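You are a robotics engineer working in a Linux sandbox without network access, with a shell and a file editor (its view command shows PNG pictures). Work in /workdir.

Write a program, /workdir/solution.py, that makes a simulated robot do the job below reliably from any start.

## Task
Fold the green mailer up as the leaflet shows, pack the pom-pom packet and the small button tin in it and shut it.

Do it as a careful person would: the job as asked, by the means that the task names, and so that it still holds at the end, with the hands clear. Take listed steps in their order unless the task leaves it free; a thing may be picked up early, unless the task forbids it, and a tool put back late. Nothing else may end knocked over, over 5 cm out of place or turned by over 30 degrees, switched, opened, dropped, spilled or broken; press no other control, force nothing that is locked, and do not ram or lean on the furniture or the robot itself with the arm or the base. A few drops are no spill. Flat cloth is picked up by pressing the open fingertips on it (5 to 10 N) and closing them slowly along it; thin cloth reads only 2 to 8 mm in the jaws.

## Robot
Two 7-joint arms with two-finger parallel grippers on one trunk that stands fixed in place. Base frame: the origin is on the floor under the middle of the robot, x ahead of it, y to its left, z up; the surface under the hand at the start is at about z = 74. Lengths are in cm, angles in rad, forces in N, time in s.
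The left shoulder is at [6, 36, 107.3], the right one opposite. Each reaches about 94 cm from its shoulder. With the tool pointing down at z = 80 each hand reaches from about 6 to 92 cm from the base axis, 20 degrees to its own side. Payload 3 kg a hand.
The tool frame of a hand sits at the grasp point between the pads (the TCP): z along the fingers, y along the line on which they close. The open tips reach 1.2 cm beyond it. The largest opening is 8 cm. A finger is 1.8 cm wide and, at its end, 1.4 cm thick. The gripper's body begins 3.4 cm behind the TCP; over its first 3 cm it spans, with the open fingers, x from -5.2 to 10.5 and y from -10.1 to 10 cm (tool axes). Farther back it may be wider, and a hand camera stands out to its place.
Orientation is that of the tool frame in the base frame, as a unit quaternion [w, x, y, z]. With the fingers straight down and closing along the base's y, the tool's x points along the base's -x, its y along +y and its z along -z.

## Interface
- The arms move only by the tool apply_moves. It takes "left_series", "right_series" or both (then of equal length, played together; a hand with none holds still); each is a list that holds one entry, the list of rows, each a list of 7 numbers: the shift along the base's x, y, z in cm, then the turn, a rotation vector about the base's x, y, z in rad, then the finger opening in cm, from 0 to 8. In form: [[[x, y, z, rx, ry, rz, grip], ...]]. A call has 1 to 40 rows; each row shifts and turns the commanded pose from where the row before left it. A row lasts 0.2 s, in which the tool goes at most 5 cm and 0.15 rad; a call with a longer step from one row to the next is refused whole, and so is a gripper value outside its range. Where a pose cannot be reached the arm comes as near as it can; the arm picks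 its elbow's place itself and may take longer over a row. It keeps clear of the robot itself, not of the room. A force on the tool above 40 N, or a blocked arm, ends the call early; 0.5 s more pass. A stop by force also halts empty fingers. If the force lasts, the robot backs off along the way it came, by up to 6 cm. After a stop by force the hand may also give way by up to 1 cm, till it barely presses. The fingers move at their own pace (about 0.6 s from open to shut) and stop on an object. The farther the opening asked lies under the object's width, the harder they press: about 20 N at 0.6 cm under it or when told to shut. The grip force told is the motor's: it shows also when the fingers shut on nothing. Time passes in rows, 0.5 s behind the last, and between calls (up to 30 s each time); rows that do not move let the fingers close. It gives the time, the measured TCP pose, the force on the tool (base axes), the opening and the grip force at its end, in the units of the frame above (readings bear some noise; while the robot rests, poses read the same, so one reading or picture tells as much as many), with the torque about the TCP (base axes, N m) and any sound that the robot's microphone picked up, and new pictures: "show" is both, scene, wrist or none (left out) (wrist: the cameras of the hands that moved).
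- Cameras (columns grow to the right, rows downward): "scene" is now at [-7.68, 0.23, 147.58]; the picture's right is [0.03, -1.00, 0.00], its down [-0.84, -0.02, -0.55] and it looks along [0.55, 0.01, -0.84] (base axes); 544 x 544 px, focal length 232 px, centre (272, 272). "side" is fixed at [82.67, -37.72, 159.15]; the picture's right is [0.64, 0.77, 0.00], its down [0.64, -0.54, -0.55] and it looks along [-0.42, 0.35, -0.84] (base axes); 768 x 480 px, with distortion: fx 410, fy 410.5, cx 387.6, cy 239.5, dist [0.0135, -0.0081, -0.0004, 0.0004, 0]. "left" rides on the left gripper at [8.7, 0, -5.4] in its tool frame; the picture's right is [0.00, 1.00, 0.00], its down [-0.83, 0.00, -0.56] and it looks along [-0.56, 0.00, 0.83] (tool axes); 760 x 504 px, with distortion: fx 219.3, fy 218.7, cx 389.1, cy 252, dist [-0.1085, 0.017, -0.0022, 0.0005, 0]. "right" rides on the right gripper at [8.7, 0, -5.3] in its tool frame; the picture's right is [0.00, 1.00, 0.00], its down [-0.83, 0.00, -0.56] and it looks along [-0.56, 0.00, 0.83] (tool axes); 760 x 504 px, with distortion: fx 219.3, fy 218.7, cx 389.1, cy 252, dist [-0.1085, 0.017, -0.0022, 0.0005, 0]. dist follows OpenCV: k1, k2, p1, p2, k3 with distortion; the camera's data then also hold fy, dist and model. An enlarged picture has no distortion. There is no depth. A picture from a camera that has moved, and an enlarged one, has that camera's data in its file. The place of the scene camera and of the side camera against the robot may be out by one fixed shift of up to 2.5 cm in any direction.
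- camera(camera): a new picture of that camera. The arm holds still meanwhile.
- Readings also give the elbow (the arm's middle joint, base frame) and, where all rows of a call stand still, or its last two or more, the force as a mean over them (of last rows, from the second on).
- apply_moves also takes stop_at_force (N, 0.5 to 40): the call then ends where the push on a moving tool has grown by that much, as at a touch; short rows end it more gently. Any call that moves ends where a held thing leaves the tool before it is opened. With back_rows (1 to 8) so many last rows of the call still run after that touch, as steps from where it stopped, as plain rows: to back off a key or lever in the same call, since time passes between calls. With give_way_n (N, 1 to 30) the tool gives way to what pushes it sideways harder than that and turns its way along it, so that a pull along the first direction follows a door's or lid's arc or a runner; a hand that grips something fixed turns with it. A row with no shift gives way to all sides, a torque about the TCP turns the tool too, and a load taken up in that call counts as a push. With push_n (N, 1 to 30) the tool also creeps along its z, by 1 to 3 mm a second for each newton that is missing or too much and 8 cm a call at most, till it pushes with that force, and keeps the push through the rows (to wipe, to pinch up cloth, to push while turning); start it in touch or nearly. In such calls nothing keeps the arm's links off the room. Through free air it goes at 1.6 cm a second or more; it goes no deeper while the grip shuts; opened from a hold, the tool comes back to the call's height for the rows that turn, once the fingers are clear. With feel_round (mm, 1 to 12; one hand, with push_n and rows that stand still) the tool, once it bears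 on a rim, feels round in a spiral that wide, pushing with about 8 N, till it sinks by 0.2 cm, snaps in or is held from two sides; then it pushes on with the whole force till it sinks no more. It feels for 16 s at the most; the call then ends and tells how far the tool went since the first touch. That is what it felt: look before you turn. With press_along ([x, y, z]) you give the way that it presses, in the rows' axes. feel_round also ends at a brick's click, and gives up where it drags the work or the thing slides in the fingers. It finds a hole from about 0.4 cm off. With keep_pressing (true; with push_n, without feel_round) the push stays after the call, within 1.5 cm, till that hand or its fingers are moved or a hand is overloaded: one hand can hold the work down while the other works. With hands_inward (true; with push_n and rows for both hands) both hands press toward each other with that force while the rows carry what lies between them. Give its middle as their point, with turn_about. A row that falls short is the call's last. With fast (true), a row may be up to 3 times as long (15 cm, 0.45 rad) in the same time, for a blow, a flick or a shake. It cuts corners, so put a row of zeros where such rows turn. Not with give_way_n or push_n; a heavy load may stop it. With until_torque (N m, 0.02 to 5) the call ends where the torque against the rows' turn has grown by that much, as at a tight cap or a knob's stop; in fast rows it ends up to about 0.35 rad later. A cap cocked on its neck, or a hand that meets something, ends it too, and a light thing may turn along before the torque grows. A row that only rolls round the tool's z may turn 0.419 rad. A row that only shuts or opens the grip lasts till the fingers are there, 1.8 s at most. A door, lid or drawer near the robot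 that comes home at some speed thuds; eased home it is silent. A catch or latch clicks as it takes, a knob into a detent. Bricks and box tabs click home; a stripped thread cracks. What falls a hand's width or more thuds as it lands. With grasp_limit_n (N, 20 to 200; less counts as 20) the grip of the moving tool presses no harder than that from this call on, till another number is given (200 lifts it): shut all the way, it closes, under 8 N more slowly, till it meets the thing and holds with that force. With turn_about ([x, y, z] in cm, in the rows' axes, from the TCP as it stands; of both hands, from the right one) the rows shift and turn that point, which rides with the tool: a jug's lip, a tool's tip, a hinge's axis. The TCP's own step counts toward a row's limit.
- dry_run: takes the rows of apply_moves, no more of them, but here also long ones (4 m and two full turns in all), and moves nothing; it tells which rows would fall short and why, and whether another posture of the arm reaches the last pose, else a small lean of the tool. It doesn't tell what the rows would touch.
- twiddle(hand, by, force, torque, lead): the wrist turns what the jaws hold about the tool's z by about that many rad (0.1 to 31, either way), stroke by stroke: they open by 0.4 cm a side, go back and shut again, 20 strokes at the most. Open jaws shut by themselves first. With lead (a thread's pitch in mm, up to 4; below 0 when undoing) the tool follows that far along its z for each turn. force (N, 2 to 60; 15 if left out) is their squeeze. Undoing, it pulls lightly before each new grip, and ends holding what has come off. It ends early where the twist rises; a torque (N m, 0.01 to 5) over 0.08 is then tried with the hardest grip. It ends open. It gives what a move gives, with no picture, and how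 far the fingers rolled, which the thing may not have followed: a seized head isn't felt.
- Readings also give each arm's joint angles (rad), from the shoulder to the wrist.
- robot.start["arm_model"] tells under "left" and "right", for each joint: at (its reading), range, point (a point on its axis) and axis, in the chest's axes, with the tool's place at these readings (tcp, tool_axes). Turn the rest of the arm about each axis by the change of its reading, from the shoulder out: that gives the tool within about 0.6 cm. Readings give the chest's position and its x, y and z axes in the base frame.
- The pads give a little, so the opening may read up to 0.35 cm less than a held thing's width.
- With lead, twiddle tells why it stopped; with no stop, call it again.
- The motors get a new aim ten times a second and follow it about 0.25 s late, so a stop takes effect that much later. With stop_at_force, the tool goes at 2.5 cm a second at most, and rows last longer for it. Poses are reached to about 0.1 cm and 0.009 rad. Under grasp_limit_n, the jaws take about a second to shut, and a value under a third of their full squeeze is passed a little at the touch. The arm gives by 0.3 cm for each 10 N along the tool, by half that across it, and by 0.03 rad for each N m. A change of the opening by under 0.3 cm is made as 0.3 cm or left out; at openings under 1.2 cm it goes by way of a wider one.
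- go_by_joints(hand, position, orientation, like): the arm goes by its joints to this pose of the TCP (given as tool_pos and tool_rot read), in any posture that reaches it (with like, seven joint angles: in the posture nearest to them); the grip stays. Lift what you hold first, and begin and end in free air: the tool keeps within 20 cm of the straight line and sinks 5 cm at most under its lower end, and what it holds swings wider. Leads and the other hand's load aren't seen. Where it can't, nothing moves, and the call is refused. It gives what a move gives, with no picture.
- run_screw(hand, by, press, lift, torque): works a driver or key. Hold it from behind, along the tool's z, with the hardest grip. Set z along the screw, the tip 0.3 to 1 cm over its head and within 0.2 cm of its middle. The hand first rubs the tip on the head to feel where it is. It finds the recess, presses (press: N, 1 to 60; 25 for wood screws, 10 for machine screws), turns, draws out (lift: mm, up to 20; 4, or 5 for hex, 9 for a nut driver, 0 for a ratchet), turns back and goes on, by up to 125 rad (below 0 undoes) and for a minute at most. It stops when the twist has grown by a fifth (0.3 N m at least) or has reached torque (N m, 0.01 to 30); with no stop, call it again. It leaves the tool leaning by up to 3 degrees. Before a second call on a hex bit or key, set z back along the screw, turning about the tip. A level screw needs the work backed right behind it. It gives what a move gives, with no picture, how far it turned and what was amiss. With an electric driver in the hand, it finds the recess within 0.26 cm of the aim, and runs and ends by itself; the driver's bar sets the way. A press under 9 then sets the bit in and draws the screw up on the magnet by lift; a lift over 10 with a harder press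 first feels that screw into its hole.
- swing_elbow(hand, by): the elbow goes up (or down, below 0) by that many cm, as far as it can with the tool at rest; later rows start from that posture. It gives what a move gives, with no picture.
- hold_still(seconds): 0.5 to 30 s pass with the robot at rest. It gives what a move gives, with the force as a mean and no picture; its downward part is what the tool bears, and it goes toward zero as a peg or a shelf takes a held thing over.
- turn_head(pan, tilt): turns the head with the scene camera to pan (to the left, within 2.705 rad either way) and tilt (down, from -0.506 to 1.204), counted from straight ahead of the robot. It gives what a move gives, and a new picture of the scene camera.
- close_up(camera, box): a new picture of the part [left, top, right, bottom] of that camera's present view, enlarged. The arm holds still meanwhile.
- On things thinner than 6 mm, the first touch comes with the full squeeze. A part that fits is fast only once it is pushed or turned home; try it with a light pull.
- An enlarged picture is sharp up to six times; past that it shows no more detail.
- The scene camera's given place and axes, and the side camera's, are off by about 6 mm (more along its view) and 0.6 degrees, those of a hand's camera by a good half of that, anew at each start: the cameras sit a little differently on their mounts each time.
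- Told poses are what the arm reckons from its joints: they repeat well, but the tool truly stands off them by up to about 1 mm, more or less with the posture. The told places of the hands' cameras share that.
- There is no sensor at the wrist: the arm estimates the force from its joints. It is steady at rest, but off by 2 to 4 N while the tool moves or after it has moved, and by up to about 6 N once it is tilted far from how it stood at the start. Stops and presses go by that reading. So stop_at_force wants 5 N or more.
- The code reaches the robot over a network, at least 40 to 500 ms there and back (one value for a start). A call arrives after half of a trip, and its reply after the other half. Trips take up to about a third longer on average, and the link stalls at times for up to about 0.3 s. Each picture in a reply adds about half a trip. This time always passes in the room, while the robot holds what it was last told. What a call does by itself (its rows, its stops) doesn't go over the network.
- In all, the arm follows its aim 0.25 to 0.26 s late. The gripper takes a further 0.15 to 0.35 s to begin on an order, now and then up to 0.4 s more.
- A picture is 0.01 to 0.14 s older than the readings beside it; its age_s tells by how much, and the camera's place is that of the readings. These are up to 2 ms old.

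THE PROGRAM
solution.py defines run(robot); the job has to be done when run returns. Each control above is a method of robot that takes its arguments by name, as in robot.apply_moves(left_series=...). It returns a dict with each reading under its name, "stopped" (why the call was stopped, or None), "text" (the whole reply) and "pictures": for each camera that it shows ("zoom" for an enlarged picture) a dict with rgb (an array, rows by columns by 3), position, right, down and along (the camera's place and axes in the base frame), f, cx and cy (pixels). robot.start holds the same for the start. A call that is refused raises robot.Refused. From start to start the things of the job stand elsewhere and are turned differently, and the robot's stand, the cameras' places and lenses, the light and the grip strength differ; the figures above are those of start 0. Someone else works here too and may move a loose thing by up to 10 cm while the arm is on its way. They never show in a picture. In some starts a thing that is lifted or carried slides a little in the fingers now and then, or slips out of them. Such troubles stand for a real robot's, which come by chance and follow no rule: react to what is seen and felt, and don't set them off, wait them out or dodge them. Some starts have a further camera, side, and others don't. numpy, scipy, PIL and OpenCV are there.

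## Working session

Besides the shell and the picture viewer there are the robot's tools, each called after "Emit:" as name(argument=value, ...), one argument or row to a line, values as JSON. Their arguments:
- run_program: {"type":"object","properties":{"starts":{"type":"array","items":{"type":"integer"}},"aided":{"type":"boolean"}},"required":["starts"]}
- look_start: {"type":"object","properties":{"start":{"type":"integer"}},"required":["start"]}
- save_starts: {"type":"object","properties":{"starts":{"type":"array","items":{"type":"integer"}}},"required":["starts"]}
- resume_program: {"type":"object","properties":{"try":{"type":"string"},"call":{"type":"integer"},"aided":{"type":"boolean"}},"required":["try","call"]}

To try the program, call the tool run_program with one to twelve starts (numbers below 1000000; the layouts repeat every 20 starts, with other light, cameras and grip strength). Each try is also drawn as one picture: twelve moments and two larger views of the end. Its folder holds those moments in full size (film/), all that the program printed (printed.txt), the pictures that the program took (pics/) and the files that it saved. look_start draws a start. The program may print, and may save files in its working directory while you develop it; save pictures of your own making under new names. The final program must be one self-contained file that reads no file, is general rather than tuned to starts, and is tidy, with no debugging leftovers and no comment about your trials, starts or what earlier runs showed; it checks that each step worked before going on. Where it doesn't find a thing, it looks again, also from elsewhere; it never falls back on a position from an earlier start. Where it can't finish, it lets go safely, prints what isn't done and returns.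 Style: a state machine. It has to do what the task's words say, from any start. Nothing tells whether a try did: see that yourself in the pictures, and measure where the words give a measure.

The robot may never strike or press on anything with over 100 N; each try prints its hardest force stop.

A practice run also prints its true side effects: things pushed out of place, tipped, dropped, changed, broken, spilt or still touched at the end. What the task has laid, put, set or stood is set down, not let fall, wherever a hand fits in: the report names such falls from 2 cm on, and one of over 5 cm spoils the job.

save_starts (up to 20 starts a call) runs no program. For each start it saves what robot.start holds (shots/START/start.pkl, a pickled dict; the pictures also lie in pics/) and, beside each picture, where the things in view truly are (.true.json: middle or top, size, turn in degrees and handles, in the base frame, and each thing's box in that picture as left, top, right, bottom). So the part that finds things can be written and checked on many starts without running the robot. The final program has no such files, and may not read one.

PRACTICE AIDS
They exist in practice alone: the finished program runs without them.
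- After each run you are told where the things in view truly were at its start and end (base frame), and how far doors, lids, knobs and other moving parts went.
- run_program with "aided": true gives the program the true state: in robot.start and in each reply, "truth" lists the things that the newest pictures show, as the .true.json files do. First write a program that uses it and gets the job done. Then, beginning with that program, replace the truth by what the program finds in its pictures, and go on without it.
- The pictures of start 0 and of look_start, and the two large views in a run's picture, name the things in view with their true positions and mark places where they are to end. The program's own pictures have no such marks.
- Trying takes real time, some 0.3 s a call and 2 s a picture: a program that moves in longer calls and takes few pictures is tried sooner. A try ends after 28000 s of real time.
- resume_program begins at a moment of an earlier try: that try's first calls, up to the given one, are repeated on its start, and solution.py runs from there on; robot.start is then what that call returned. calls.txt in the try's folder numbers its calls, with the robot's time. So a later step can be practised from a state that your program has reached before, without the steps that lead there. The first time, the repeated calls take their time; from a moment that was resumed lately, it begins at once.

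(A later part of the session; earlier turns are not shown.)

```bash
cd /workdir; ls; ls src dev; wc -l src/*; cat src/1_geometry.py
```

```text
__pycache__
dev
pics
runs
shots
solution.py
src
start0
dev:
best.py
build.sh
crop.py
dp.py
geo.py
harness.py
kin.py
lib.py
log.sh
logs.sh
mk.sh
model.py
opt.py
py
sheet.py
steps.py
steps_proven.py

src:
1_geometry.py
2_vision.py
3_arms.py
4_strokes.py
5_pushing.py
6_cell.py
7_job.py
  180 src/1_geometry.py
  264 src/2_vision.py
  144 src/3_arms.py
  226 src/4_strokes.py
  107 src/5_pushing.py
  114 src/6_cell.py
  253 src/7_job.py
 1288 total
"""Fold the green mailer, pack the pom-pom packet and the button tin in it, and shut it.

Lengths are in cm and angles in degrees. The mailer's own frame has its origin under the middle
of the base, x toward the lid and y to the left. Strokes are written in that frame for the left
hand (side +1) and are mirrored for the right one (side -1).
"""
from collections import namedtuple
from dataclasses import dataclass, field, replace
from functools import partial

import cv2
import numpy as np
from scipy.optimize import least_squares, minimize
from scipy.spatial.transform import Rotation

LEFT, RIGHT = 1, -1
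HAND = {LEFT: "left", RIGHT: "right"}


class Trouble(Exception):
    """A step did not go as it should."""


class Dropped(Trouble):
    """What a hand held has left it."""


# ---------------------------------------------------------------- geometry

def vec(*values):
    return np.array(values, float)


def cos_sin(angle):
    return np.cos(np.radians(angle)), np.sin(np.radians(angle))


def wrap(angle):
    return (angle + 180) % 360 - 180


def turn(axis, angle):
    return Rotation.from_rotvec(vec(*axis) * np.radians(angle)).as_matrix()


def rotvec(matrix):
    return Rotation.from_matrix(matrix).as_rotvec()


def lean(toward, by, camera):
    """A hand whose top leans toward one azimuth, with its camera standing toward another."""
    c, s = cos_sin(toward)
    return turn((-s, c, 0), by) @ turn((0, 0, 1), camera) @ np.diag([1.0, -1.0, -1.0])


class Pose(namedtuple("Pose", "p R grip")):
    """The TCP's place, the tool's axes and the opening (None keeps it)."""

    def shifted(self, x=0.0, y=0.0, z=0.0):
        return self._replace(p=self.p + vec(x, y, z))

    def opened(self, grip):
        return self._replace(grip=grip)


def tip_at(point, R, grip=None, tip=(0, 0, 1.2)):
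    """The pose that puts a point of the fingers, given in tool axes, at a place."""
    return Pose(vec(*point) - R @ vec(*tip), R, grip)


@dataclass(frozen=True)
class Frame:
    """A place and a heading on the table."""
    x: float
    y: float
    z: float
    yaw: float

    @property
    def R(self):
        return turn((0, 0, 1), self.yaw)

    def world(self, points):
        return np.asarray(points, float) @ self.R.T + vec(self.x, self.y, self.z)

    def local(self, points):
        return (np.asarray(points, float) - vec(self.x, self.y, self.z)) @ self.R

    def pose(self, side, pose):
        """A left-hand pose in this frame, as the hand on that side takes it."""
        mirror = np.diag([1.0, side, 1.0])
        return Pose(self.world(mirror @ pose.p), self.R @ mirror @ pose.R @ mirror, pose.grip)

    def off(self, other):
        """How far the two frames are apart, at a hand's width from their origins."""
        return np.hypot(self.x - other.x, self.y - other.y) + 0.2 * abs(wrap(self.yaw - other.yaw))


# ---------------------------------------------------------------- the mailer's card

CARD = 0.3
WALL_X, WALL_TOP, SIDE_Y = 5.65, 6.6, 9.32
CENTRE = vec(5, 0, 0)  # of the flat blank's weight
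LID_HINGE, LID_LENGTH = vec(5.8, 0, 6.45), 10.97
Panel = namedtuple("Panel", "parent hinge outward corners")


def cut_panels():
    """The blank: each panel with its parent, its hinge and its outline as it lies flat."""
    def both(half):
        return half + [(x, -y) for x, y in reversed(half)]

    notch = [(-11.87 + 1.1 * c, 1.1 * s) for c, s in map(cos_sin, (15, 45, 70, 90))]
    corner = map(cos_sin, (0, 22, 45, 68, 90))
    ear = [(11.7, 8.99), (11.55, 11.85), (10.1, 14.25), (6.45, 14.25), (6.0, 13.9), (5.95, 8.99)]
    wing = [(22.4, 8.2), (20.5, 13.65), (17.0, 13.65), (16.1, 13.1), (14.4, 11.9), (13.4, 10.9),
            (12.8, 10.0), (12.35, 8.9), (12.3, 8.2)]
    panels = {
        "base": (None, (0, 0), (1, 0), both([(-5.65, 9.32), (5.65, 9.32)])),
        "front": ("base", (-5.65, 0), (-1, 0), both(notch + [(-11.87, 9.05), (-5.65, 9.05)])),
        "back": ("base", (5.65, 0), (1, 0), both([(5.65, 9.05), (11.95, 9.05)])),
        "lid": ("back", (11.95, 0), (1, 0), both([(11.95, 8.3), (22.92, 8.3)])),
        "flap": ("lid", (22.92, 0), (1, 0), both([(22.92, 7.8)] + [(26.2 + 2.42 * s, 5.38 + 2.42 * c) for c, s in corner])),
    }
    for s, name in HAND.items():
        for part, parent, y, corners in (
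                ("front ear", "front", 8.99, [(-x, y) for x, y in ear]),
                ("back ear", "back", 8.99, ear),
                ("wing", "lid", 8.2, wing),
                ("outer", "base", 9.32, [(-5.85, 9.32), (-5.85, 15.63), (5.85, 15.63), (5.85, 9.32)]),
                ("top", name + " outer", 15.63, [(-5.4, 15.63), (-5.4, 16.31), (5.4, 16.31), (5.4, 15.63)]),
                ("inner", name + " top", 16.31, [(-5.4, 16.31), (-5.1, 22.5), (5.1, 22.5), (5.4, 16.31)])):
            panels[f"{name} {part}"] = (parent, (0, s * y), (0, s), [(a, s * b) for a, b in corners])
    return {name: Panel(parent, vec(*hinge, 0), vec(*outward, 0), np.array([(x, y, 0.0) for x, y in corners]))
            for name, (parent, hinge, outward, corners) in panels.items()}


def along_rim(corners, step=0.5):
    """Points round an outline, each with the outward normal of its edge."""
    ahead = np.roll(corners, -1, 0)
    sense = np.sign(np.cross(corners, ahead)[:, 2].sum())
    points, normals = [], []
    for a, b in zip(corners, ahead):
        length = np.linalg.norm(b - a)
        count = int(length / step) + 1
        points += [a + (b - a) * (i + 0.5) / count for i in range(count)]
        normals += [np.cross(b - a, vec(0, 0, sense)) / length] * count
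    return np.array(points), np.array(normals)


PANELS = cut_panels()
RIMS = {name: along_rim(panel.corners) for name, panel in PANELS.items()}


@dataclass(frozen=True)
class Mailer(Frame):
    """Where the mailer is and how far each of its creases is folded."""
    folds: dict = field(default_factory=dict)

    def folded(self, folds):
        return replace(self, folds={**self.folds, **folds})

    def placements(self):
        """For each panel, the turn and shift that take it from the flat blank to where it is."""
        placed = {"base": (self.R, vec(self.x, self.y, self.z + CARD / 2))}
        for name, (parent, hinge, outward, _) in PANELS.items():
            if parent and self.folds.get(name):
                R, t = placed[parent]
                fold = turn((outward[1], -outward[0], 0), self.folds[name])
                placed[name] = R @ fold, t + R @ (hinge - fold @ hinge)
            elif parent:
                placed[name] = placed[parent]
        return placed

    def faces(self, eye):
        """The same, for the face of each panel that is seen from a point."""
        return {name: (R, t + R[:, 2] * np.sign(R[:, 2] @ (eye - t)) * CARD / 2)
                for name, (R, t) in self.placements().items()}
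```

```bash
cd /workdir; cat src/2_vision.py
```

```text
# ---------------------------------------------------------------- pictures

HEAD_MOUNT, HAND_MOUNT = vec(2, 2, 2, 0.7, 0.7, 0.7), vec(0.35, 0.35, 1, 0.35, 0.35, 0.35)  # how far off they may sit


class View:
    """A picture with its camera, put right by a shift (cm) and a turn (degrees) in its own axes."""

    def __init__(self, picture, mount=None):
        self.picture = picture
        self.rgb = np.asarray(picture["rgb"])
        self.eye = vec(*picture["position"])
        self.axes = np.array([picture["right"], picture["down"], picture["along"]], float)
        if mount is not None:
            self.eye = self.eye + mount[:3] @ self.axes
            self.axes = Rotation.from_rotvec(np.radians(mount[3:])).as_matrix().T @ self.axes
        self.focal = vec(picture["f"], picture.get("fy", picture["f"]))
        self.centre = vec(picture["cx"], picture["cy"]) - 0.5

    def project(self, points):
        local = (np.asarray(points, float) - self.eye) @ self.axes.T
        x, y = np.moveaxis(local[..., :2] / np.maximum(local[..., 2:], 1e-3), -1, 0)
        if self.picture.get("dist") is not None:
            k1, k2, p1, p2, k3 = self.picture["dist"]
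            r2 = np.minimum(x * x + y * y, 8)
            k = 1 + r2 * (k1 + r2 * (k2 + r2 * k3))
            x, y = x * k + 2 * p1 * x * y + p2 * (r2 + 2 * x * x), y * k + p1 * (r2 + 2 * y * y) + 2 * p2 * x * y
        return np.stack([x, y], -1) * self.focal + self.centre

    def pixel_size(self, point):
        return np.linalg.norm(point - self.eye) / self.focal[0]

    def smooth(self):
        return cv2.GaussianBlur(self.rgb.astype(np.float32), (0, 0), 0.7)


def sample(image, pixels):
    pixels = np.clip(pixels, -9999, 9999).astype(np.float32)
    return cv2.remap(image, pixels[..., 0], pixels[..., 1], cv2.INTER_LINEAR)


def is_green(rgb):
    r, g, b = np.moveaxis(rgb, -1, 0)
    return (g > 1.2 * r + 3) & (g > 1.08 * b + 2)


def is_red(rgb):
    r, g, b = np.moveaxis(rgb, -1, 0)
    return (r > 1.45 * g + 8) & (g - b < 0.28 * (r - g))


def is_blue(rgb):
    r, g, b = np.moveaxis(rgb, -1, 0)
    return (b > 1.2 * r + 8) & (b > 1.1 * g + 2)


def disc(radius):
    size = 2 * max(1, int(round(radius))) + 1
    return cv2.getStructuringElement(cv2.MORPH_ELLIPSE, (size, size))


def fill(shape, polygons):
    mask = np.zeros(shape, np.uint8)
    for polygon in polygons:
        cv2.fillPoly(mask, [np.int32(np.round(np.clip(polygon, -9999, 9999) * 16))], 1, shift=4)
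    return mask


class Chart:
    """A grid over the table; its rows run along x and its columns along y."""

    def __init__(self, step, x=(12, 110), y=(-70, 70)):
        self.step, self.origin = step, vec(x[0], y[0])
        self.x, self.y = np.meshgrid(np.arange(*x, step), np.arange(*y, step), indexing="ij")

    def of(self, view, z, image=None):
        """What a view shows on the level z, as from straight above."""
        points = np.stack([self.x, self.y, np.full_like(self.x, z)], -1)
        return sample(view.smooth() if image is None else image, view.project(points))

    def cells(self, points):
        return ((np.asarray(points)[..., :2] - self.origin) / self.step)[..., ::-1]

    def place(self, cell):
        return vec(*cell)[::-1] * self.step + self.origin


# ---------------------------------------------------------------- finding the mailer

def silhouette(view, mailer):
    return fill(view.rgb.shape[:2], [view.project(PANELS[name].corners @ R.T + t)
                                     for name, (R, t) in mailer.faces(view.eye).items()])


def match_coarsely(view, mailer, yaws):
    """The mailer moved to where its silhouette, cast on the table, covers the green best."""
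    chart = Chart(0.6, (-15, 150), (-90, 90))
    score = chart.of(view, mailer.z + CARD, np.where(is_green(view.smooth()), 1, -1).astype(np.float32))
    best = (-np.inf, mailer)
    for yaw in yaws:
        guess = replace(mailer, yaw=yaw)
        shadows = []
        for name, (R, t) in guess.placements().items():
            rays = PANELS[name].corners @ R.T + t - view.eye
            shadows.append(chart.cells(view.eye + rays * (mailer.z + CARD - view.eye[2]) / rays[:, 2:]))
        low, high = np.floor(np.vstack(shadows).min(0)), np.vstack(shadows).max(0)
        stencil = fill(np.int32(high - low + 2)[::-1], [s - low for s in shadows]).astype(np.float32)
        _, value, _, cell = cv2.minMaxLoc(cv2.matchTemplate(score, stencil, cv2.TM_CCORR))
        if value > best[0]:
            dy, dx = (vec(*cell) - low) * chart.step
            best = value, replace(guess, x=guess.x + dx, y=guess.y + dy)
    return best[1]


def rim_pixels(view, mailer, chosen):
    faces = mailer.faces(view.eye)
    return view.project(np.vstack([RIMS[name][0][which] @ faces[name][0].T + faces[name][1]
                                   for name, which in chosen.items()]))


def find_edges(view, mailer, reach):
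    """Pair the points of the model's silhouette with the nearest end of the green.

    Gives the points chosen on each panel, the pixels found, the directions searched and the
    share of the silhouette that was found.
    """
    covered, smooth = silhouette(view, mailer).astype(np.float32), view.smooth()
    steps = np.arange(-reach - 2.5, reach + 2.6, 0.5)
    green, greenness = is_green(smooth).astype(np.float32), smooth[..., 1] - smooth[..., 0]
    size = vec(*covered.shape[::-1])
    chosen, found, ways, total = {}, [], [], 0
    for name, (R, t) in mailer.faces(view.eye).items():
        points, normals = RIMS[name]
        pixels = view.project(points @ R.T + t)
        along = view.project((points + 0.2 * np.cross(normals, (0, 0, 1))) @ R.T + t) - pixels
        outward = view.project((points + 0.2 * normals) @ R.T + t) - pixels
        way = along[:, ::-1] * (1, -1) / (np.linalg.norm(along, axis=1, keepdims=True) + 1e-9)
        way *= np.where((way * outward).sum(1, keepdims=True) < 0, -1, 1)
        beyond = pixels[:, None] + way[:, None] * vec(1.6, 3, 5)[:, None]
        outer = (sample(covered, beyond).max(1) < 0.5) & ((pixels > 8) & (pixels < size - 8)).all(1)
        line = pixels[:, None] + way[:, None] * steps[:, None]
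        inside = sample(green, line) > 0.5
        ends = inside[:, :-9] & inside[:, 2:-7] & inside[:, 4:-5] & ~inside[:, 5:-4] & ~inside[:, 7:-2]
        nearest = np.where(ends, abs(steps[4:-5]), np.inf).argmin(1)
        good = outer & ends.any(1)
        window = nearest[:, None] + np.arange(9)
        drop = np.take_along_axis(np.maximum(-np.diff(sample(greenness, line)), 0), window, 1) + 1e-6
        offset = (drop * (steps[window] + 0.25)).sum(1) / drop.sum(1)
        chosen[name], total = good, total + outer.sum()
        found.append((pixels + way * offset[:, None])[good])
        ways.append(way[good])
    found = np.vstack(found)
    return chosen, found, np.vstack(ways), len(found) / max(total, 1)


def fit_edges(pictures, mailer, creases=(), mount=None, loose_mount=None, move=True):
    """Fit the mailer's place, some of its creases and, if it is loose, the camera's mount.

    Gives the mailer, the mount and the share of the silhouette that lies on an edge.
    """
    mount = np.zeros(6) if mount is None else mount
    spread = np.r_[np.full(3, 20 if move else 1e-3), np.full(len(creases), 6.0),
                   np.full(6, 1e-3) if loose_mount is None else loose_mount]
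    free = spread > 0.01

    def unpack(values):
        change = np.zeros(len(spread))
        change[free] = values * spread[free]
        folds = {name: mailer.folds.get(name, 0) + d for name, d in zip(creases, change[3:])}
        moved = replace(mailer, x=mailer.x + change[0], y=mailer.y + change[1], yaw=wrap(mailer.yaw + change[2]))
        return moved.folded(folds), mount + change[-6:]

    def misses(values, pairs):
        guess, shift = unpack(values)
        gaps = [((rim_pixels(View(picture, shift), guess, chosen) - found) * ways).sum(1)
                for picture, (chosen, found, ways, _) in zip(pictures, pairs)]
        return np.r_[np.concatenate(gaps), 0.5 * values]

    values = np.zeros(free.sum())
    for reach in (1.6, 0.9, 0.5, 0.35):
        guess, shift = unpack(values)
        views = [View(picture, shift) for picture in pictures]
        pairs = [find_edges(view, guess, max(2, reach / view.pixel_size(guess.world((0, 0, 0))))) for view in views]
        if min(len(pair[1]) for pair in pairs) < 20:
            return guess, shift, 0.0
        values = least_squares(misses, values, args=(pairs,), loss="cauchy", f_scale=0.4 + reach,
                               x_scale="jac", max_nfev=12).x
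    return (*unpack(values), min(pair[3] for pair in pairs))




# ---------------------------------------------------------------- the table and the things to pack

Item = namedtuple("Item", "name side colour outline band width spot")
PACKET = Item("pom-pom packet", LEFT, is_red, vec((4.25, 2.4), (-4.25, 2.4), (-4.25, -2.4), (4.25, -2.4)),
              band=(0.5, 2.1), width=4.8, spot=(-0.6, 2.9))
TIN = Item("button tin", RIGHT, is_blue, 2.7 * vec(*map(cos_sin, range(0, 360, 15))),
           band=(1.8, 2.3), width=5.3, spot=(-1.2, -3.2))


def woodiness(chart, view, mailer):
    """How like the table round the mailer each cell is, from 0 to about 1; NaN on the mailer."""
    top = chart.of(view, mailer.z)
    card = cv2.dilate(chart.of(view, mailer.z, silhouette(view, mailer)), disc(1 / chart.step))
    ring = cv2.dilate(card, disc(4 / chart.step)) > card
    light = top.sum(-1)
    usual_light = np.percentile(light[ring], 70)
    warmth = (top[..., 0] - top[..., 2]) / np.maximum(light, usual_light / 1.5)
    return np.where(card, np.nan, warmth / np.percentile(warmth[ring], 65))


def find_table_edge(view, mailer):
    """The x of the table's near edge, from a view that looks toward the robot; or None."""
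    x, y, _ = mailer.world(CENTRE)
    chart = Chart(0.1, (14, x + 2), (y - 32, y + 32))
    profile = np.nanmedian(woodiness(chart, view, mailer), 1)
    off = np.flatnonzero(profile < 0.55)
    return float(chart.x[off[-1], 0]) if len(off) and off[-1] < len(profile) - 30 else None


def find_far_limit(view, mailer, edge):
    """The x up to which the middle of the table is free."""
    chart = Chart(0.5, (edge + 2, edge + 60), (-26, 26))
    taken = (woodiness(chart, view, mailer) < 0.55).astype(np.uint8)
    taken = cv2.morphologyEx(taken, cv2.MORPH_OPEN, np.ones((3, 25), np.uint8))
    return float(chart.x[(taken > 0) & (chart.x > edge + 25)].min(initial=edge + 60))


def item_silhouette(view, item, place):
    corners = [place.world(np.c_[item.outline, np.full(len(item.outline), z)]) for z in item.band]
    return cv2.convexHull(view.project(np.vstack(corners)).astype(np.float32))[:, 0]


def find_item(view, item, level, edge, near=None):
    """Where the item lies flat on a level: the patch of its colour that fits its shape, or None."""
    chart = Chart(0.25, (edge - 2, edge + 48), (-58, 58))
    coloured = item.colour(view.smooth()).astype(np.uint8)
    count, patches, stats, centres = cv2.connectedComponentsWithStats(
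        cv2.morphologyEx(chart.of(view, level + item.band[1], coloured), cv2.MORPH_CLOSE, disc(5)))
    area = cv2.contourArea(np.float32(item.outline)) / chart.step ** 2
    fits = []
    for patch in range(1, count):
        if not 0.3 < stats[patch, cv2.CC_STAT_AREA] / area < 2.5:
            continue
        guess = Frame(*chart.place(centres[patch]), level, 0.0)
        if near is None or np.hypot(guess.x - near.x, guess.y - near.y) < 3:
            cells = np.argwhere(patches == patch) * chart.step + chart.origin
            pixels = view.project(np.c_[cells, np.full(len(cells), level + item.band[1])])
            fits.append(fit_item(view, item, guess, cv2.convexHull(pixels.astype(np.float32))[:, 0]))
    overlap, place = max(fits, key=lambda fit: fit[0], default=(0, None))
    return place if overlap > 0.6 else None


def fit_item(view, item, guess, hull):
    def mismatch(values):
        model = item_silhouette(view, item, Frame(values[0], values[1], guess.z, 20 * values[2]))
        common = cv2.intersectConvexConvex(model, hull)[0]
        return -common / (cv2.contourArea(model) + cv2.contourArea(hull) - common)

    start = min((vec(guess.x, guess.y, yaw / 20) for yaw in range(-90, 90, 10)), key=mismatch)
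    best = minimize(mismatch, start, method="Nelder-Mead",
                    options={"initial_simplex": start + np.r_[np.zeros((1, 3)), np.eye(3) / 2], "xatol": 0.01})
    return -best.fun, Frame(best.x[0], best.x[1], guess.z, (20 * best.x[2] + 90) % 180 - 90)
```

```bash
cd /workdir; cat src/3_arms.py src/4_strokes.py
```

```text
# ---------------------------------------------------------------- the arms

class Arms:
    """Moves the hands through poses and keeps the latest readings."""

    def __init__(self, robot):
        self.robot, self.reading = robot, robot.start
        self.model = robot.start["arm_model"]
        self.aim = {side: self.pose(side) for side in HAND}

    def read(self, side, name):
        return np.asarray(self.reading[f"{HAND[side]}_{name}"], float)

    def pose(self, side):
        R = Rotation.from_quat(np.roll(self.read(side, "tool_rot"), -1)).as_matrix()
        return Pose(self.read(side, "tool_pos"), R, float(np.clip(self.read(side, "opening"), 0, 8)))

    def force(self, side):
        return self.read(side, "contact_force")

    def take_stock(self, side):
        self.aim[side] = self.pose(side).opened(self.aim[side].grip)

    def wait(self, seconds):
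        self.reading = self.robot.hold_still(seconds=seconds)

    def rows_through(self, paths, speed, spin):
        """Cut the paths into rows; gives for each hand the rows and the poses that they reach."""
        rows, poses = {side: [] for side in paths}, {side: [self.aim[side]] for side in paths}
        for goals in zip(*paths.values()):
            legs = {side: (poses[side][-1], goal) for side, goal in zip(paths, goals)}
            steps = {side: np.r_[b.p - a.p, rotvec(b.R @ a.R.T)] for side, (a, b) in legs.items()}
            count = max(max(np.linalg.norm(d[:3]) / speed, np.linalg.norm(d[3:]) / spin) for d in steps.values())
            count = max(1, int(np.ceil(count - 1e-6)))
            for side, (a, b) in legs.items():
                grip, step = float(a.grip if b.grip is None else b.grip), steps[side] / count
                rows[side] += [[*map(float, step), grip]] * count
                poses[side] += [Pose(a.p + step[:3] * i, Rotation.from_rotvec(step[3:] * i).as_matrix() @ a.R, grip)
                                for i in range(1, count + 1)]
        return rows, poses

    def move_both(self, paths, speed=3.0, spin=0.14, **options):
        """Play paths of equal length, at most so many cm and rad a row. True if a touch ended them."""
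        rows, poses = self.rows_through(paths, speed, spin)
        for first in range(0, len(next(iter(rows.values()))), 40):
            series = {f"{HAND[side]}_series": [rows[side][first:first + 40]] for side in paths}
            self.reading = self.robot.apply_moves(**series, **options)
            for side in paths:
                self.aim[side] = poses[side][:first + 41][-1]
            stop = self.reading["stopped"]
            if stop:
                for side in HAND if "limit" in stop else paths:
                    self.take_stock(side)
                if "left the tool" in stop:
                    raise Dropped(stop)
                if "stop_at_force" in options:
                    return True
                raise Trouble(stop)
            for side in paths:
                if f"{HAND[side]} hand out of reach" in self.reading["text"]:
                    wanted = self.aim[side]
                    self.take_stock(side)
                    if np.linalg.norm(self.aim[side].p - wanted.p) > 1.5:
                        raise Trouble(f"the {HAND[side]} hand can't reach")
        return False

    def move(self, side, *path, **options):
        return self.move_both({side: path}, **options)

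    def open(self, side, grip, **options):
        try:
            self.move(side, self.aim[side].opened(grip), **options)
        except Dropped:
            self.move(side, self.aim[side].opened(grip), **options)

    def forward(self, side, joints):
        """The tool's place and axes in the chest's frame, and their derivatives by the joints."""
        model = self.model[HAND[side]]
        R, t, points, axes = np.eye(3), np.zeros(3), [], []
        for point, axis, change in zip(np.array(model["point"]), np.array(model["axis"]), joints - model["at"]):
            points.append(R @ point + t)
            axes.append(R @ axis)
            link = Rotation.from_rotvec(axis * change).as_matrix()
            R, t = R @ link, t + R @ (point - link @ point)
        p = R @ model["tcp"] + t
        return p, R @ np.transpose(model["tool_axes"]), np.r_[np.cross(axes, p - points).T, np.transpose(axes) * 30]

    def posture(self, side, pose, like):
        """Joint angles near the given ones that reach a pose; the shoulder stays if it can."""
        chest = np.array(self.reading["chest axes"])
        p, R = chest @ (pose.p - self.reading["chest position"]), chest @ pose.R
        low, high = np.transpose(self.model[HAND[side]]["range"])
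        joints = np.radians(vec(*like))
        for step in range(120):
            at, axes, slopes = self.forward(side, joints)
            miss = np.r_[p - at, rotvec(R @ axes.T) * 30]
            if np.linalg.norm(miss) < 0.02:
                break
            slopes[:, 0] *= step >= 60
            change = slopes.T @ np.linalg.solve(slopes @ slopes.T + np.eye(6), miss * min(1, 6 / np.linalg.norm(miss)))
            joints = np.clip(joints + change, low + 0.05, high - 0.05)
        return joints

    def swing(self, side, pose, like):
        """Go to a pose in free air by the joints, into a posture like the given one."""
        joints = self.posture(side, pose, like)
        for _ in range(3):
            self.reading = self.robot.go_by_joints(
                hand=HAND[side], position=pose.p.tolist(), like=joints.tolist(),
                orientation=np.roll(Rotation.from_matrix(pose.R).as_quat(), 1).tolist())
            self.take_stock(side)
            if np.linalg.norm(self.aim[side].p - pose.p) < 0.5:
                return
        raise Trouble(f"the {HAND[side]} arm can't take its posture")

    def press(self, side, pose, newtons):
        """Come down on a pose that just touches, and bear on it with a steady force."""
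        def sag(force):
            return pose.R @ (vec(0.02, 0.02, 0.032) * (force @ pose.R))

        self.move(side, pose.shifted(z=0.8), speed=1.5)
        self.wait(0.5)
        idle, wanted = self.force(side), vec(0, 0, newtons)
        self.move(side, pose, pose.shifted(*-0.75 * sag(wanted)), speed=0.2)
        for _ in range(4):
            missing = wanted - (self.force(side) - idle)
            if abs(missing).max() < 2:
                break
            self.move(side, self.aim[side].shifted(*-0.8 * sag(missing)), speed=0.15)
        if self.force(side)[2] - idle[2] < newtons / 2:
            raise Trouble(f"the {HAND[side]} hand found nothing to bear on")

    def hover(self, side, gap):
        """Feel for the surface just under the hand, then hold the fingertips that far above it."""
        if not self.move(side, self.aim[side].shifted(z=-2.5), speed=0.1, stop_at_force=6):
            raise Trouble("no table under the hand")
        wanted = self.pose(side).p[2] + gap
        self.move(side, self.aim[side].shifted(z=gap + 0.3), speed=0.3)
        for _ in range(4):
            miss = wanted - self.pose(side).p[2]
            if abs(miss) < 0.03:
                break
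            self.move(side, self.aim[side].shifted(z=0.85 * miss), speed=0.1)

# ---------------------------------------------------------------- holds and strokes

DOWN = lean(0, 0, 180)
UPRIGHT = (0, 10, 10, 135, 0, 30, -20)  # the arm's posture for a hand that points down
GRASP_SLANT, GRASP_HEIGHT = 12, 1.1
Leg = namedtuple("Leg", "poses speed spin dwell", defaults=(3.0, 0.14, 0))
Stroke = namedtuple("Stroke", "like legs")  # the arm's posture, and the legs to play in it
Hold = namedtuple("Hold", "like pose way newtons wall", defaults=(0, CARD))  # a press, or a pinch on a wall

ON_BASE = Hold((40, 35, 0, 120, 25, 58, 20), tip_at((3.2, 3, 0.8), lean(0, 38, 180), 8), (2, 0, 8), 24)
ON_BACK = Hold((40, 35, 0, 120, 25, 58, 20), tip_at((10, 4, 0.8), lean(0, 38, 180), 8), (5, 1, 9), 16)
ON_SIDE = Hold((-20, 30, 30, 141, -30, 12, -55), tip_at((0, 20.3, 0.45), lean(90, 10, 90), 8), (0, 2, 9), 15)
ON_RIM = Hold((0, 25, 15, 130, 90, 80, 15), tip_at((0, 9.15, 6.6), lean(90, 78, -90), 8, (-0.9, 0, 1)), (0, 5, 4), 16)
HANDLE = Hold((-15, 10, 40, 140, 0, 30, -70), tip_at((-WALL_X, 6, 4.6), lean(90, 15, 90), 4), (0, 0, 7))
FRONT_PINCH = Hold((-15, -1, 28, 147, 59, 42, -126), tip_at((-WALL_X, 5.9, 5.2), lean(90, 36, 90), 4), (0, 1, 7))
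SIDE_PINCH = Hold((0, 15, 35, 150, -130, 50, -26), tip_at((-1.7, 9, 5.3), lean(180, 55, 0), 3.5), (-3, 0, 5), wall=0.95)


def item_grasp(x, y, z, slant=GRASP_SLANT):
    """The fingertips at a place, the hand leaning clear of the upright lid."""
    return tip_at((x, y, z), lean(180, slant, 180), tip=(0, 0, 1))


def front_wall_stroke():
    """Catch the overhanging edge on the fingers' slant, then carry the wall well past upright."""
    def by_slant(angle):
        c, s = cos_sin(angle)
        return tip_at((-WALL_X - 6.02 * c, 3, 6.02 * s), lean(180, 28, 0), 0, (0.9, 0, 0.1))

    def by_tip(angle):
        c, s = cos_sin(angle)
        R = lean(180, np.interp(angle, (60, 90, 145), (28, 15, 30)), 0)
        return tip_at((-WALL_X - 5.1 * c - 0.15 * s, 3, 0.15 + 5.1 * s - 0.15 * c), R, 0, (0.8, 0, 1.15))

    start = by_slant(0)
    return Stroke((20, 28, 38, 149, -104, 40, -26), [
        Leg([start.shifted(-1.5, 0, 12), start.shifted(-1.5, 0, 3)]),
        Leg([start.shifted(-1.3, 0, -0.4)], 1.0),
        Leg([start.shifted(-0.5, 0, -0.4), *map(by_slant, range(0, 31, 5))], 0.25),
        Leg([*map(by_tip, (*range(30, 141, 10), 146))], 0.6, dwell=6),
        Leg([*map(by_tip, range(140, 59, -10)), by_tip(60).shifted(-1, 0, 5)], 1.0)])


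def tilted_handle(angle):
    """The pinch on the front wall, with the base lifted about the back wall's crease."""
    c, s = cos_sin(angle)
    R, foot = turn((0, 1, 0), 0.4 * angle), vec(-WALL_X, 0, 0)
    return Pose(vec(WALL_X - 2 * WALL_X * c, 0, 2 * WALL_X * s) + R @ (HANDLE.pose.p - foot), R @ HANDLE.pose.R, None)


def back_wall_stroke(rest):
    """Get under the raised end of the lid, sweep it over and slide down to press the wall itself."""
    def behind(angle, radius, slant):
        c, s = cos_sin(angle)
        R, out = lean(0, slant, 180), vec(s, 0, -c)
        tip = min(vec((0.9, 0, 1), (0.7, 0, 1.2), (-0.9, 0, 1), (-0.7, 0, 1.2)), key=lambda corner: R @ corner @ out)
        return tip_at(vec(WALL_X + radius * c, 0, 0.15 + radius * s) + 0.15 * out, R, 0, tip)

    rise = [behind(a, np.interp(a, (rest, 55, 100), (22.6, 22.1, 21)), np.interp(a, (20, 100), (-10, 18)))
            for a in np.linspace(rest - 3, 100, 14)]
    over = [behind(*key) for key in ((120, 21, 25), (128, 17, 33), (135, 12, 33), (142, 8, 30),
                                     (147, 5.8, 25), (152, 5.7, 21), (158, 5.7, 17))]
    start, end = behind(rest - 5, 24.8, -10), behind(78, 21, 13)
    return Stroke((20, 45, 18, 80, -20, 55, 32), [
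        Leg([start.shifted(-6, 8, 12), start.shifted(z=7), start]),
        Leg(rise + over[:4], 1.1),
        Leg(over[4:], 0.4, dwell=6),
        Leg([*over[-2::-1], rise[-1], end, end.shifted(z=5), end.shifted(-2, 20, 5)], 1.5)])


def flap_pusher(hinge, angle, toward, slant, camera, grip, radius, height):
    """Open jaws astride an upright flap, the outer pad bearing on it as it swings to the front."""
    c, s = cos_sin(angle)
    R, along, inward = lean(toward, slant, camera), vec(-s, c, 0), vec(-c, -s, 0)
    y = -np.sign(R[:, 1] @ inward) * grip / 2
    pose = tip_at(vec(*hinge, height) + radius * along, R, grip, (0, y, 1.2))
    pad = pose.p + vec(*[(x, y, z) for x in (-0.9, 0.9) for z in (0, 1.2)]) @ R.T
    return pose.shifted(*-inward * (((pad - vec(*hinge, 0)) @ inward).max() + CARD / 2))


def back_ear_stroke():
    way = [flap_pusher((WALL_X, 8.99), *key) for key in (
        (0, 88, 28, 92, 8, 4.5, 1.4), (15, 90, 28, 96, 7.8, 4.5, 1.4), (30, 94, 28, 106, 6.8, 4.5, 1.7),
        (50, 102, 25, 130, 5.4, 4.5, 2.8), (70, 120, 17, 156, 4.4, 4.5, 3.6), (90, 180, 13, 174, 3.4, 4.5, 3.8),
        (110, 200, 15, 180, 3, 4.5, 4), (130, 200, 16, 180, 3, 4.4, 4.1), (150, 195, 17, 180, 3, 4.3, 4.2),
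        (165, 190, 17, 180, 3, 4.2, 4.2), (175, 190, 17, 180, 3, 4.2, 4.2))]
    loose = way[5].opened(4)
    return Stroke((-10, 22, 23, 131, 50, 34, -122), [
        Leg([way[0].shifted(2.5, 6, 3), way[0].shifted(2.5)]),
        Leg(way[:9], 0.5, 0.08),
        Leg(way[9:], 0.4, dwell=5),
        Leg([*way[9:5:-1], loose, loose.shifted(-1, 1, 6)], 1.2)])


def front_ear_stroke():
    def pushing(angle):
        c, s = cos_sin(angle)
        radius, height = np.interp(angle, (-20, 40), (4.4, 4.1)), np.interp(angle, (30, 145), (2.3, 3.5))
        point = vec(-WALL_X, 8.99, height) + radius * vec(s, c, 0) - CARD / 2 * vec(c, -s, 0)
        return tip_at(point, lean(90, 38, 180), 8, (np.interp(angle, (85, 95), (-0.8, 0.8)), 4, 1.2))

    way = [*map(pushing, (*range(-20, 121, 20), 135, 145))]
    return Stroke((10, 10, 10, 140, 80, 30, -50), [
        Leg([way[0].shifted(-2, 2, 6), way[0].shifted(-2, 0, 0.3), way[0]], 2.0),
        Leg(way[:3], 0.5, 0.1),
        Leg(way[3:], 0.7, 0.1, dwell=5),
        Leg([*way[8:4:-1], way[5].shifted(0, 2, 6)], 1.2)])


def back_wall_nudge():
    """Tip the back wall in by its lid and let it come back slowly, so that it stays upright."""
    def at(x, y, z):
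        return tip_at((x, y, z), DOWN, 0)

    return Stroke(UPRIGHT, [
        Leg([at(4, 20, 27), at(15.5, 4, 27), at(15.5, 4, 20)]),
        Leg([at(10, 4, 21), at(3.3, 4, 21.3)], 0.8, dwell=2),
        Leg([at(9, 4, 21.3), at(11, 4, 27)], 0.5),
        Leg([at(2, 20, 27)])])


def side_hook(x, y, z, slant=33):
    return tip_at((x, y, z), lean(90, slant, 180), 8, (0, 4, 1.2))


def side_arc(angle):
    """The outer pad under the end of the side's panels, which stand at an angle."""
    (c, s), slant = cos_sin(angle), np.interp(angle, (30, 90), (33, 15))
    lean_c, lean_s = cos_sin(slant)
    y = SIDE_Y + 13.2 * c + 0.15 * s - 1.5 * lean_s + np.interp(angle, (50, 90), (0, 0.3))
    return side_hook(np.interp(angle, (15, 60), (-4.2, -2)), y, 0.15 + 13.2 * s - 1.5 * lean_c, slant)


def roll_stroke():
    """Stand the side up, roll its inner panel over the ears and squeeze it till its tabs drop in."""
    def jaws(y, z, grip, slant=19):
        c, s = cos_sin(slant)
        return Pose(vec(np.interp(z, (5, 10), (-1.8, -3)), y + grip / 2, z + 1.2 * c + 0.7 * s), lean(180, slant, 180), grip)

    def standing(angle):
        c, s = cos_sin(angle)
        return jaws(SIDE_Y + 13.2 * c + 0.15 * s + 1.45, 13.2 * s - 2, 4.9)

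    def rolling(angle):
        (c, s), (half_c, half_s) = cos_sin(angle), cos_sin(angle / 2)
        radius = np.interp(angle, (0, 90), (4.7, 5.4))
        return jaws(SIDE_Y - 0.68 * half_s - radius * s + 0.15 * c + 1.45, 6.46 + 0.68 * half_c + radius * c + 0.15 * s, 4.9)

    def astride(angle):
        c, s = cos_sin(angle)
        y = 8.64 - 4.05 * c - 0.15 * s
        return jaws(y, 6.55 - 4.05 * s + 0.15 * c, 9.5 - y, np.interp(angle, (10, 50), (19, 4)))

    low = astride(70)
    squeeze = [Pose(vec(-1.8, y, low.p[2] - 0.1), low.R, grip) for y, grip in ((8.6, 1.8), (8.8, 1.4), (9, 0))]
    return Stroke(None, [
        Leg([standing(38).shifted(z=8), standing(38)], 2.0),
        Leg([*map(standing, range(38, 91, 4))], 0.8),
        Leg([*map(rolling, range(10, 91, 10))], 0.6),
        *[Leg([astride(angle)], 0.25) for angle in (10, 25, 40, 50, 60, 70)],
        *[Leg([pose], 0.1, dwell=0 if pose.grip else 1) for pose in squeeze]])


def wing_stroke():
    """Like a back ear, but higher and ahead of the hinge, as the lid gives way to the push."""
    way = [flap_pusher((5.3 - 2.2 * cos_sin(key[0])[0] * min(1, (key[0] + 5) / 20), 8.2), *key, 4, 11.5) for key in (
        (-5, 88, 28, 92, 8), (15, 90, 28, 96, 7.8), (30, 94, 28, 106, 6.8), (50, 102, 25, 130, 5.4),
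        (70, 120, 19, 156, 4.4), (90, 180, 18, 174, 3.4), (110, 195, 20, 180, 3), (130, 195, 20, 180, 3),
        (145, 190, 20, 180, 3), (155, 190, 20, 180, 3))]
    loose = way[5].opened(4.5)
    return Stroke((-10, 18, 33, 135, 41, 26, -104), [
        Leg([way[0].shifted(2.5, 8, 3), way[0].shifted(2.5)]),
        Leg(way, 0.5, 0.08, dwell=5),
        Leg(way[-2:4:-1], 1.2),
        Leg([loose, loose.shifted(-3, 1, 8), loose.shifted(-5, 14, 9)])])


def lid_end(lid, y):
    """The flap's crease, with the lid leaning forward by an angle from upright."""
    c, s = cos_sin(lid)
    return LID_HINGE + vec(-LID_LENGTH * s, y, LID_LENGTH * c)


def flap_stroke(rest):
    """Pinch the tuck flap and kink it against the lid, which bends back meanwhile."""
    def along_flap(lid, flap, grip=None, radius=4.6):
        c, s = cos_sin(flap)
        return Pose(lid_end(lid, 3.5) + radius * vec(-s, 0, c), lean(180, flap, 90), grip)

    start = along_flap(rest, rest, 4)
    return Stroke((-10, 24, 46, 112, -21, 53, -44), [
        Leg([start.shifted(0, 16, 8), start.shifted(z=6), start], 2.0),
        Leg([start.opened(1.2)]), Leg([start.opened(0)]),
        Leg([along_flap(*key) for key in ((-12, 15), (-25, 30), (-35, 45), (-45, 60))], 0.5, 0.08, dwell=5),
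        Leg([along_flap(-30, 45), along_flap(-20, 40)], 0.7),
        Leg([along_flap(-20, 40, 4)]), Leg([along_flap(-20, 40, 4, 10)])])


def closing_stroke():
    """Take lid and flap between the fingertips, steer the flap in behind the front wall and press home."""
    def jaws(front, slant, grip):
        c, s = cos_sin(slant)
        return tip_at(front + vec(c, 0, s) * grip / 2, lean(180, slant, 90), grip)

    def on_flap(lid, flap, slant, slack=0.0):
        c, s = cos_sin(lid + flap)
        front = lid_end(lid, 3) + 4.2 * vec(-s, 0, c) + 0.15 * vec(c, 0, s)
        (c, s), across = cos_sin(lid), cos_sin(lid - slant)[0]
        return jaws(front, slant, min(8, (0.15 - (front - lid_end(lid, 3)) @ vec(c, 0, s)) / across + slack))

    def on_lid(lid, x, z):
        (c, s), front = cos_sin(lid), vec(x, 3, z)
        return jaws(front, np.degrees(np.arcsin((0.15 - (front - LID_HINGE) @ vec(c, 0, s)) / 6)) - 90 + lid, 6)

    steer = [on_flap(*key) for key in (
        (-20, 70, -15, 3.6), (-18, 90, -15, 3.6), (-17, 104, -15, 3.6), (-17, 104, -15, 2.4), (-17, 104, -15, 1.2),
        (-15, 105, -15), (0, 109, -13), (15, 109, -5), (30, 109, 5), (45, 109, 14), (55, 109, 17), (60, 108, 18))]
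    home = [on_lid(*key) for key in ((66, -4.8, 7.1), (72, -4.9, 7.1), (78, -5.1, 7.1), (84, -5.6, 7.3),
                                     (89, -6, 7.3), (93, -6, 7.3), (96, -6, 7.3))]
    return Stroke((-10, 24, 46, 112, -21, 53, -44), [
        Leg([steer[0].shifted(0, 16, 7), steer[0].shifted(z=5), steer[0].shifted(z=1)], 2.0),
        *[Leg([pose], 0.5, 0.08) for pose in steer],
        *[Leg([pose], 0.3, 0.05) for pose in home[:-1]],
        Leg(home[-1:], 0.3, 0.05, dwell=6),
        Leg([home[-1].shifted(z=1)], 0.3), Leg([home[-1].shifted(z=10)])])
```

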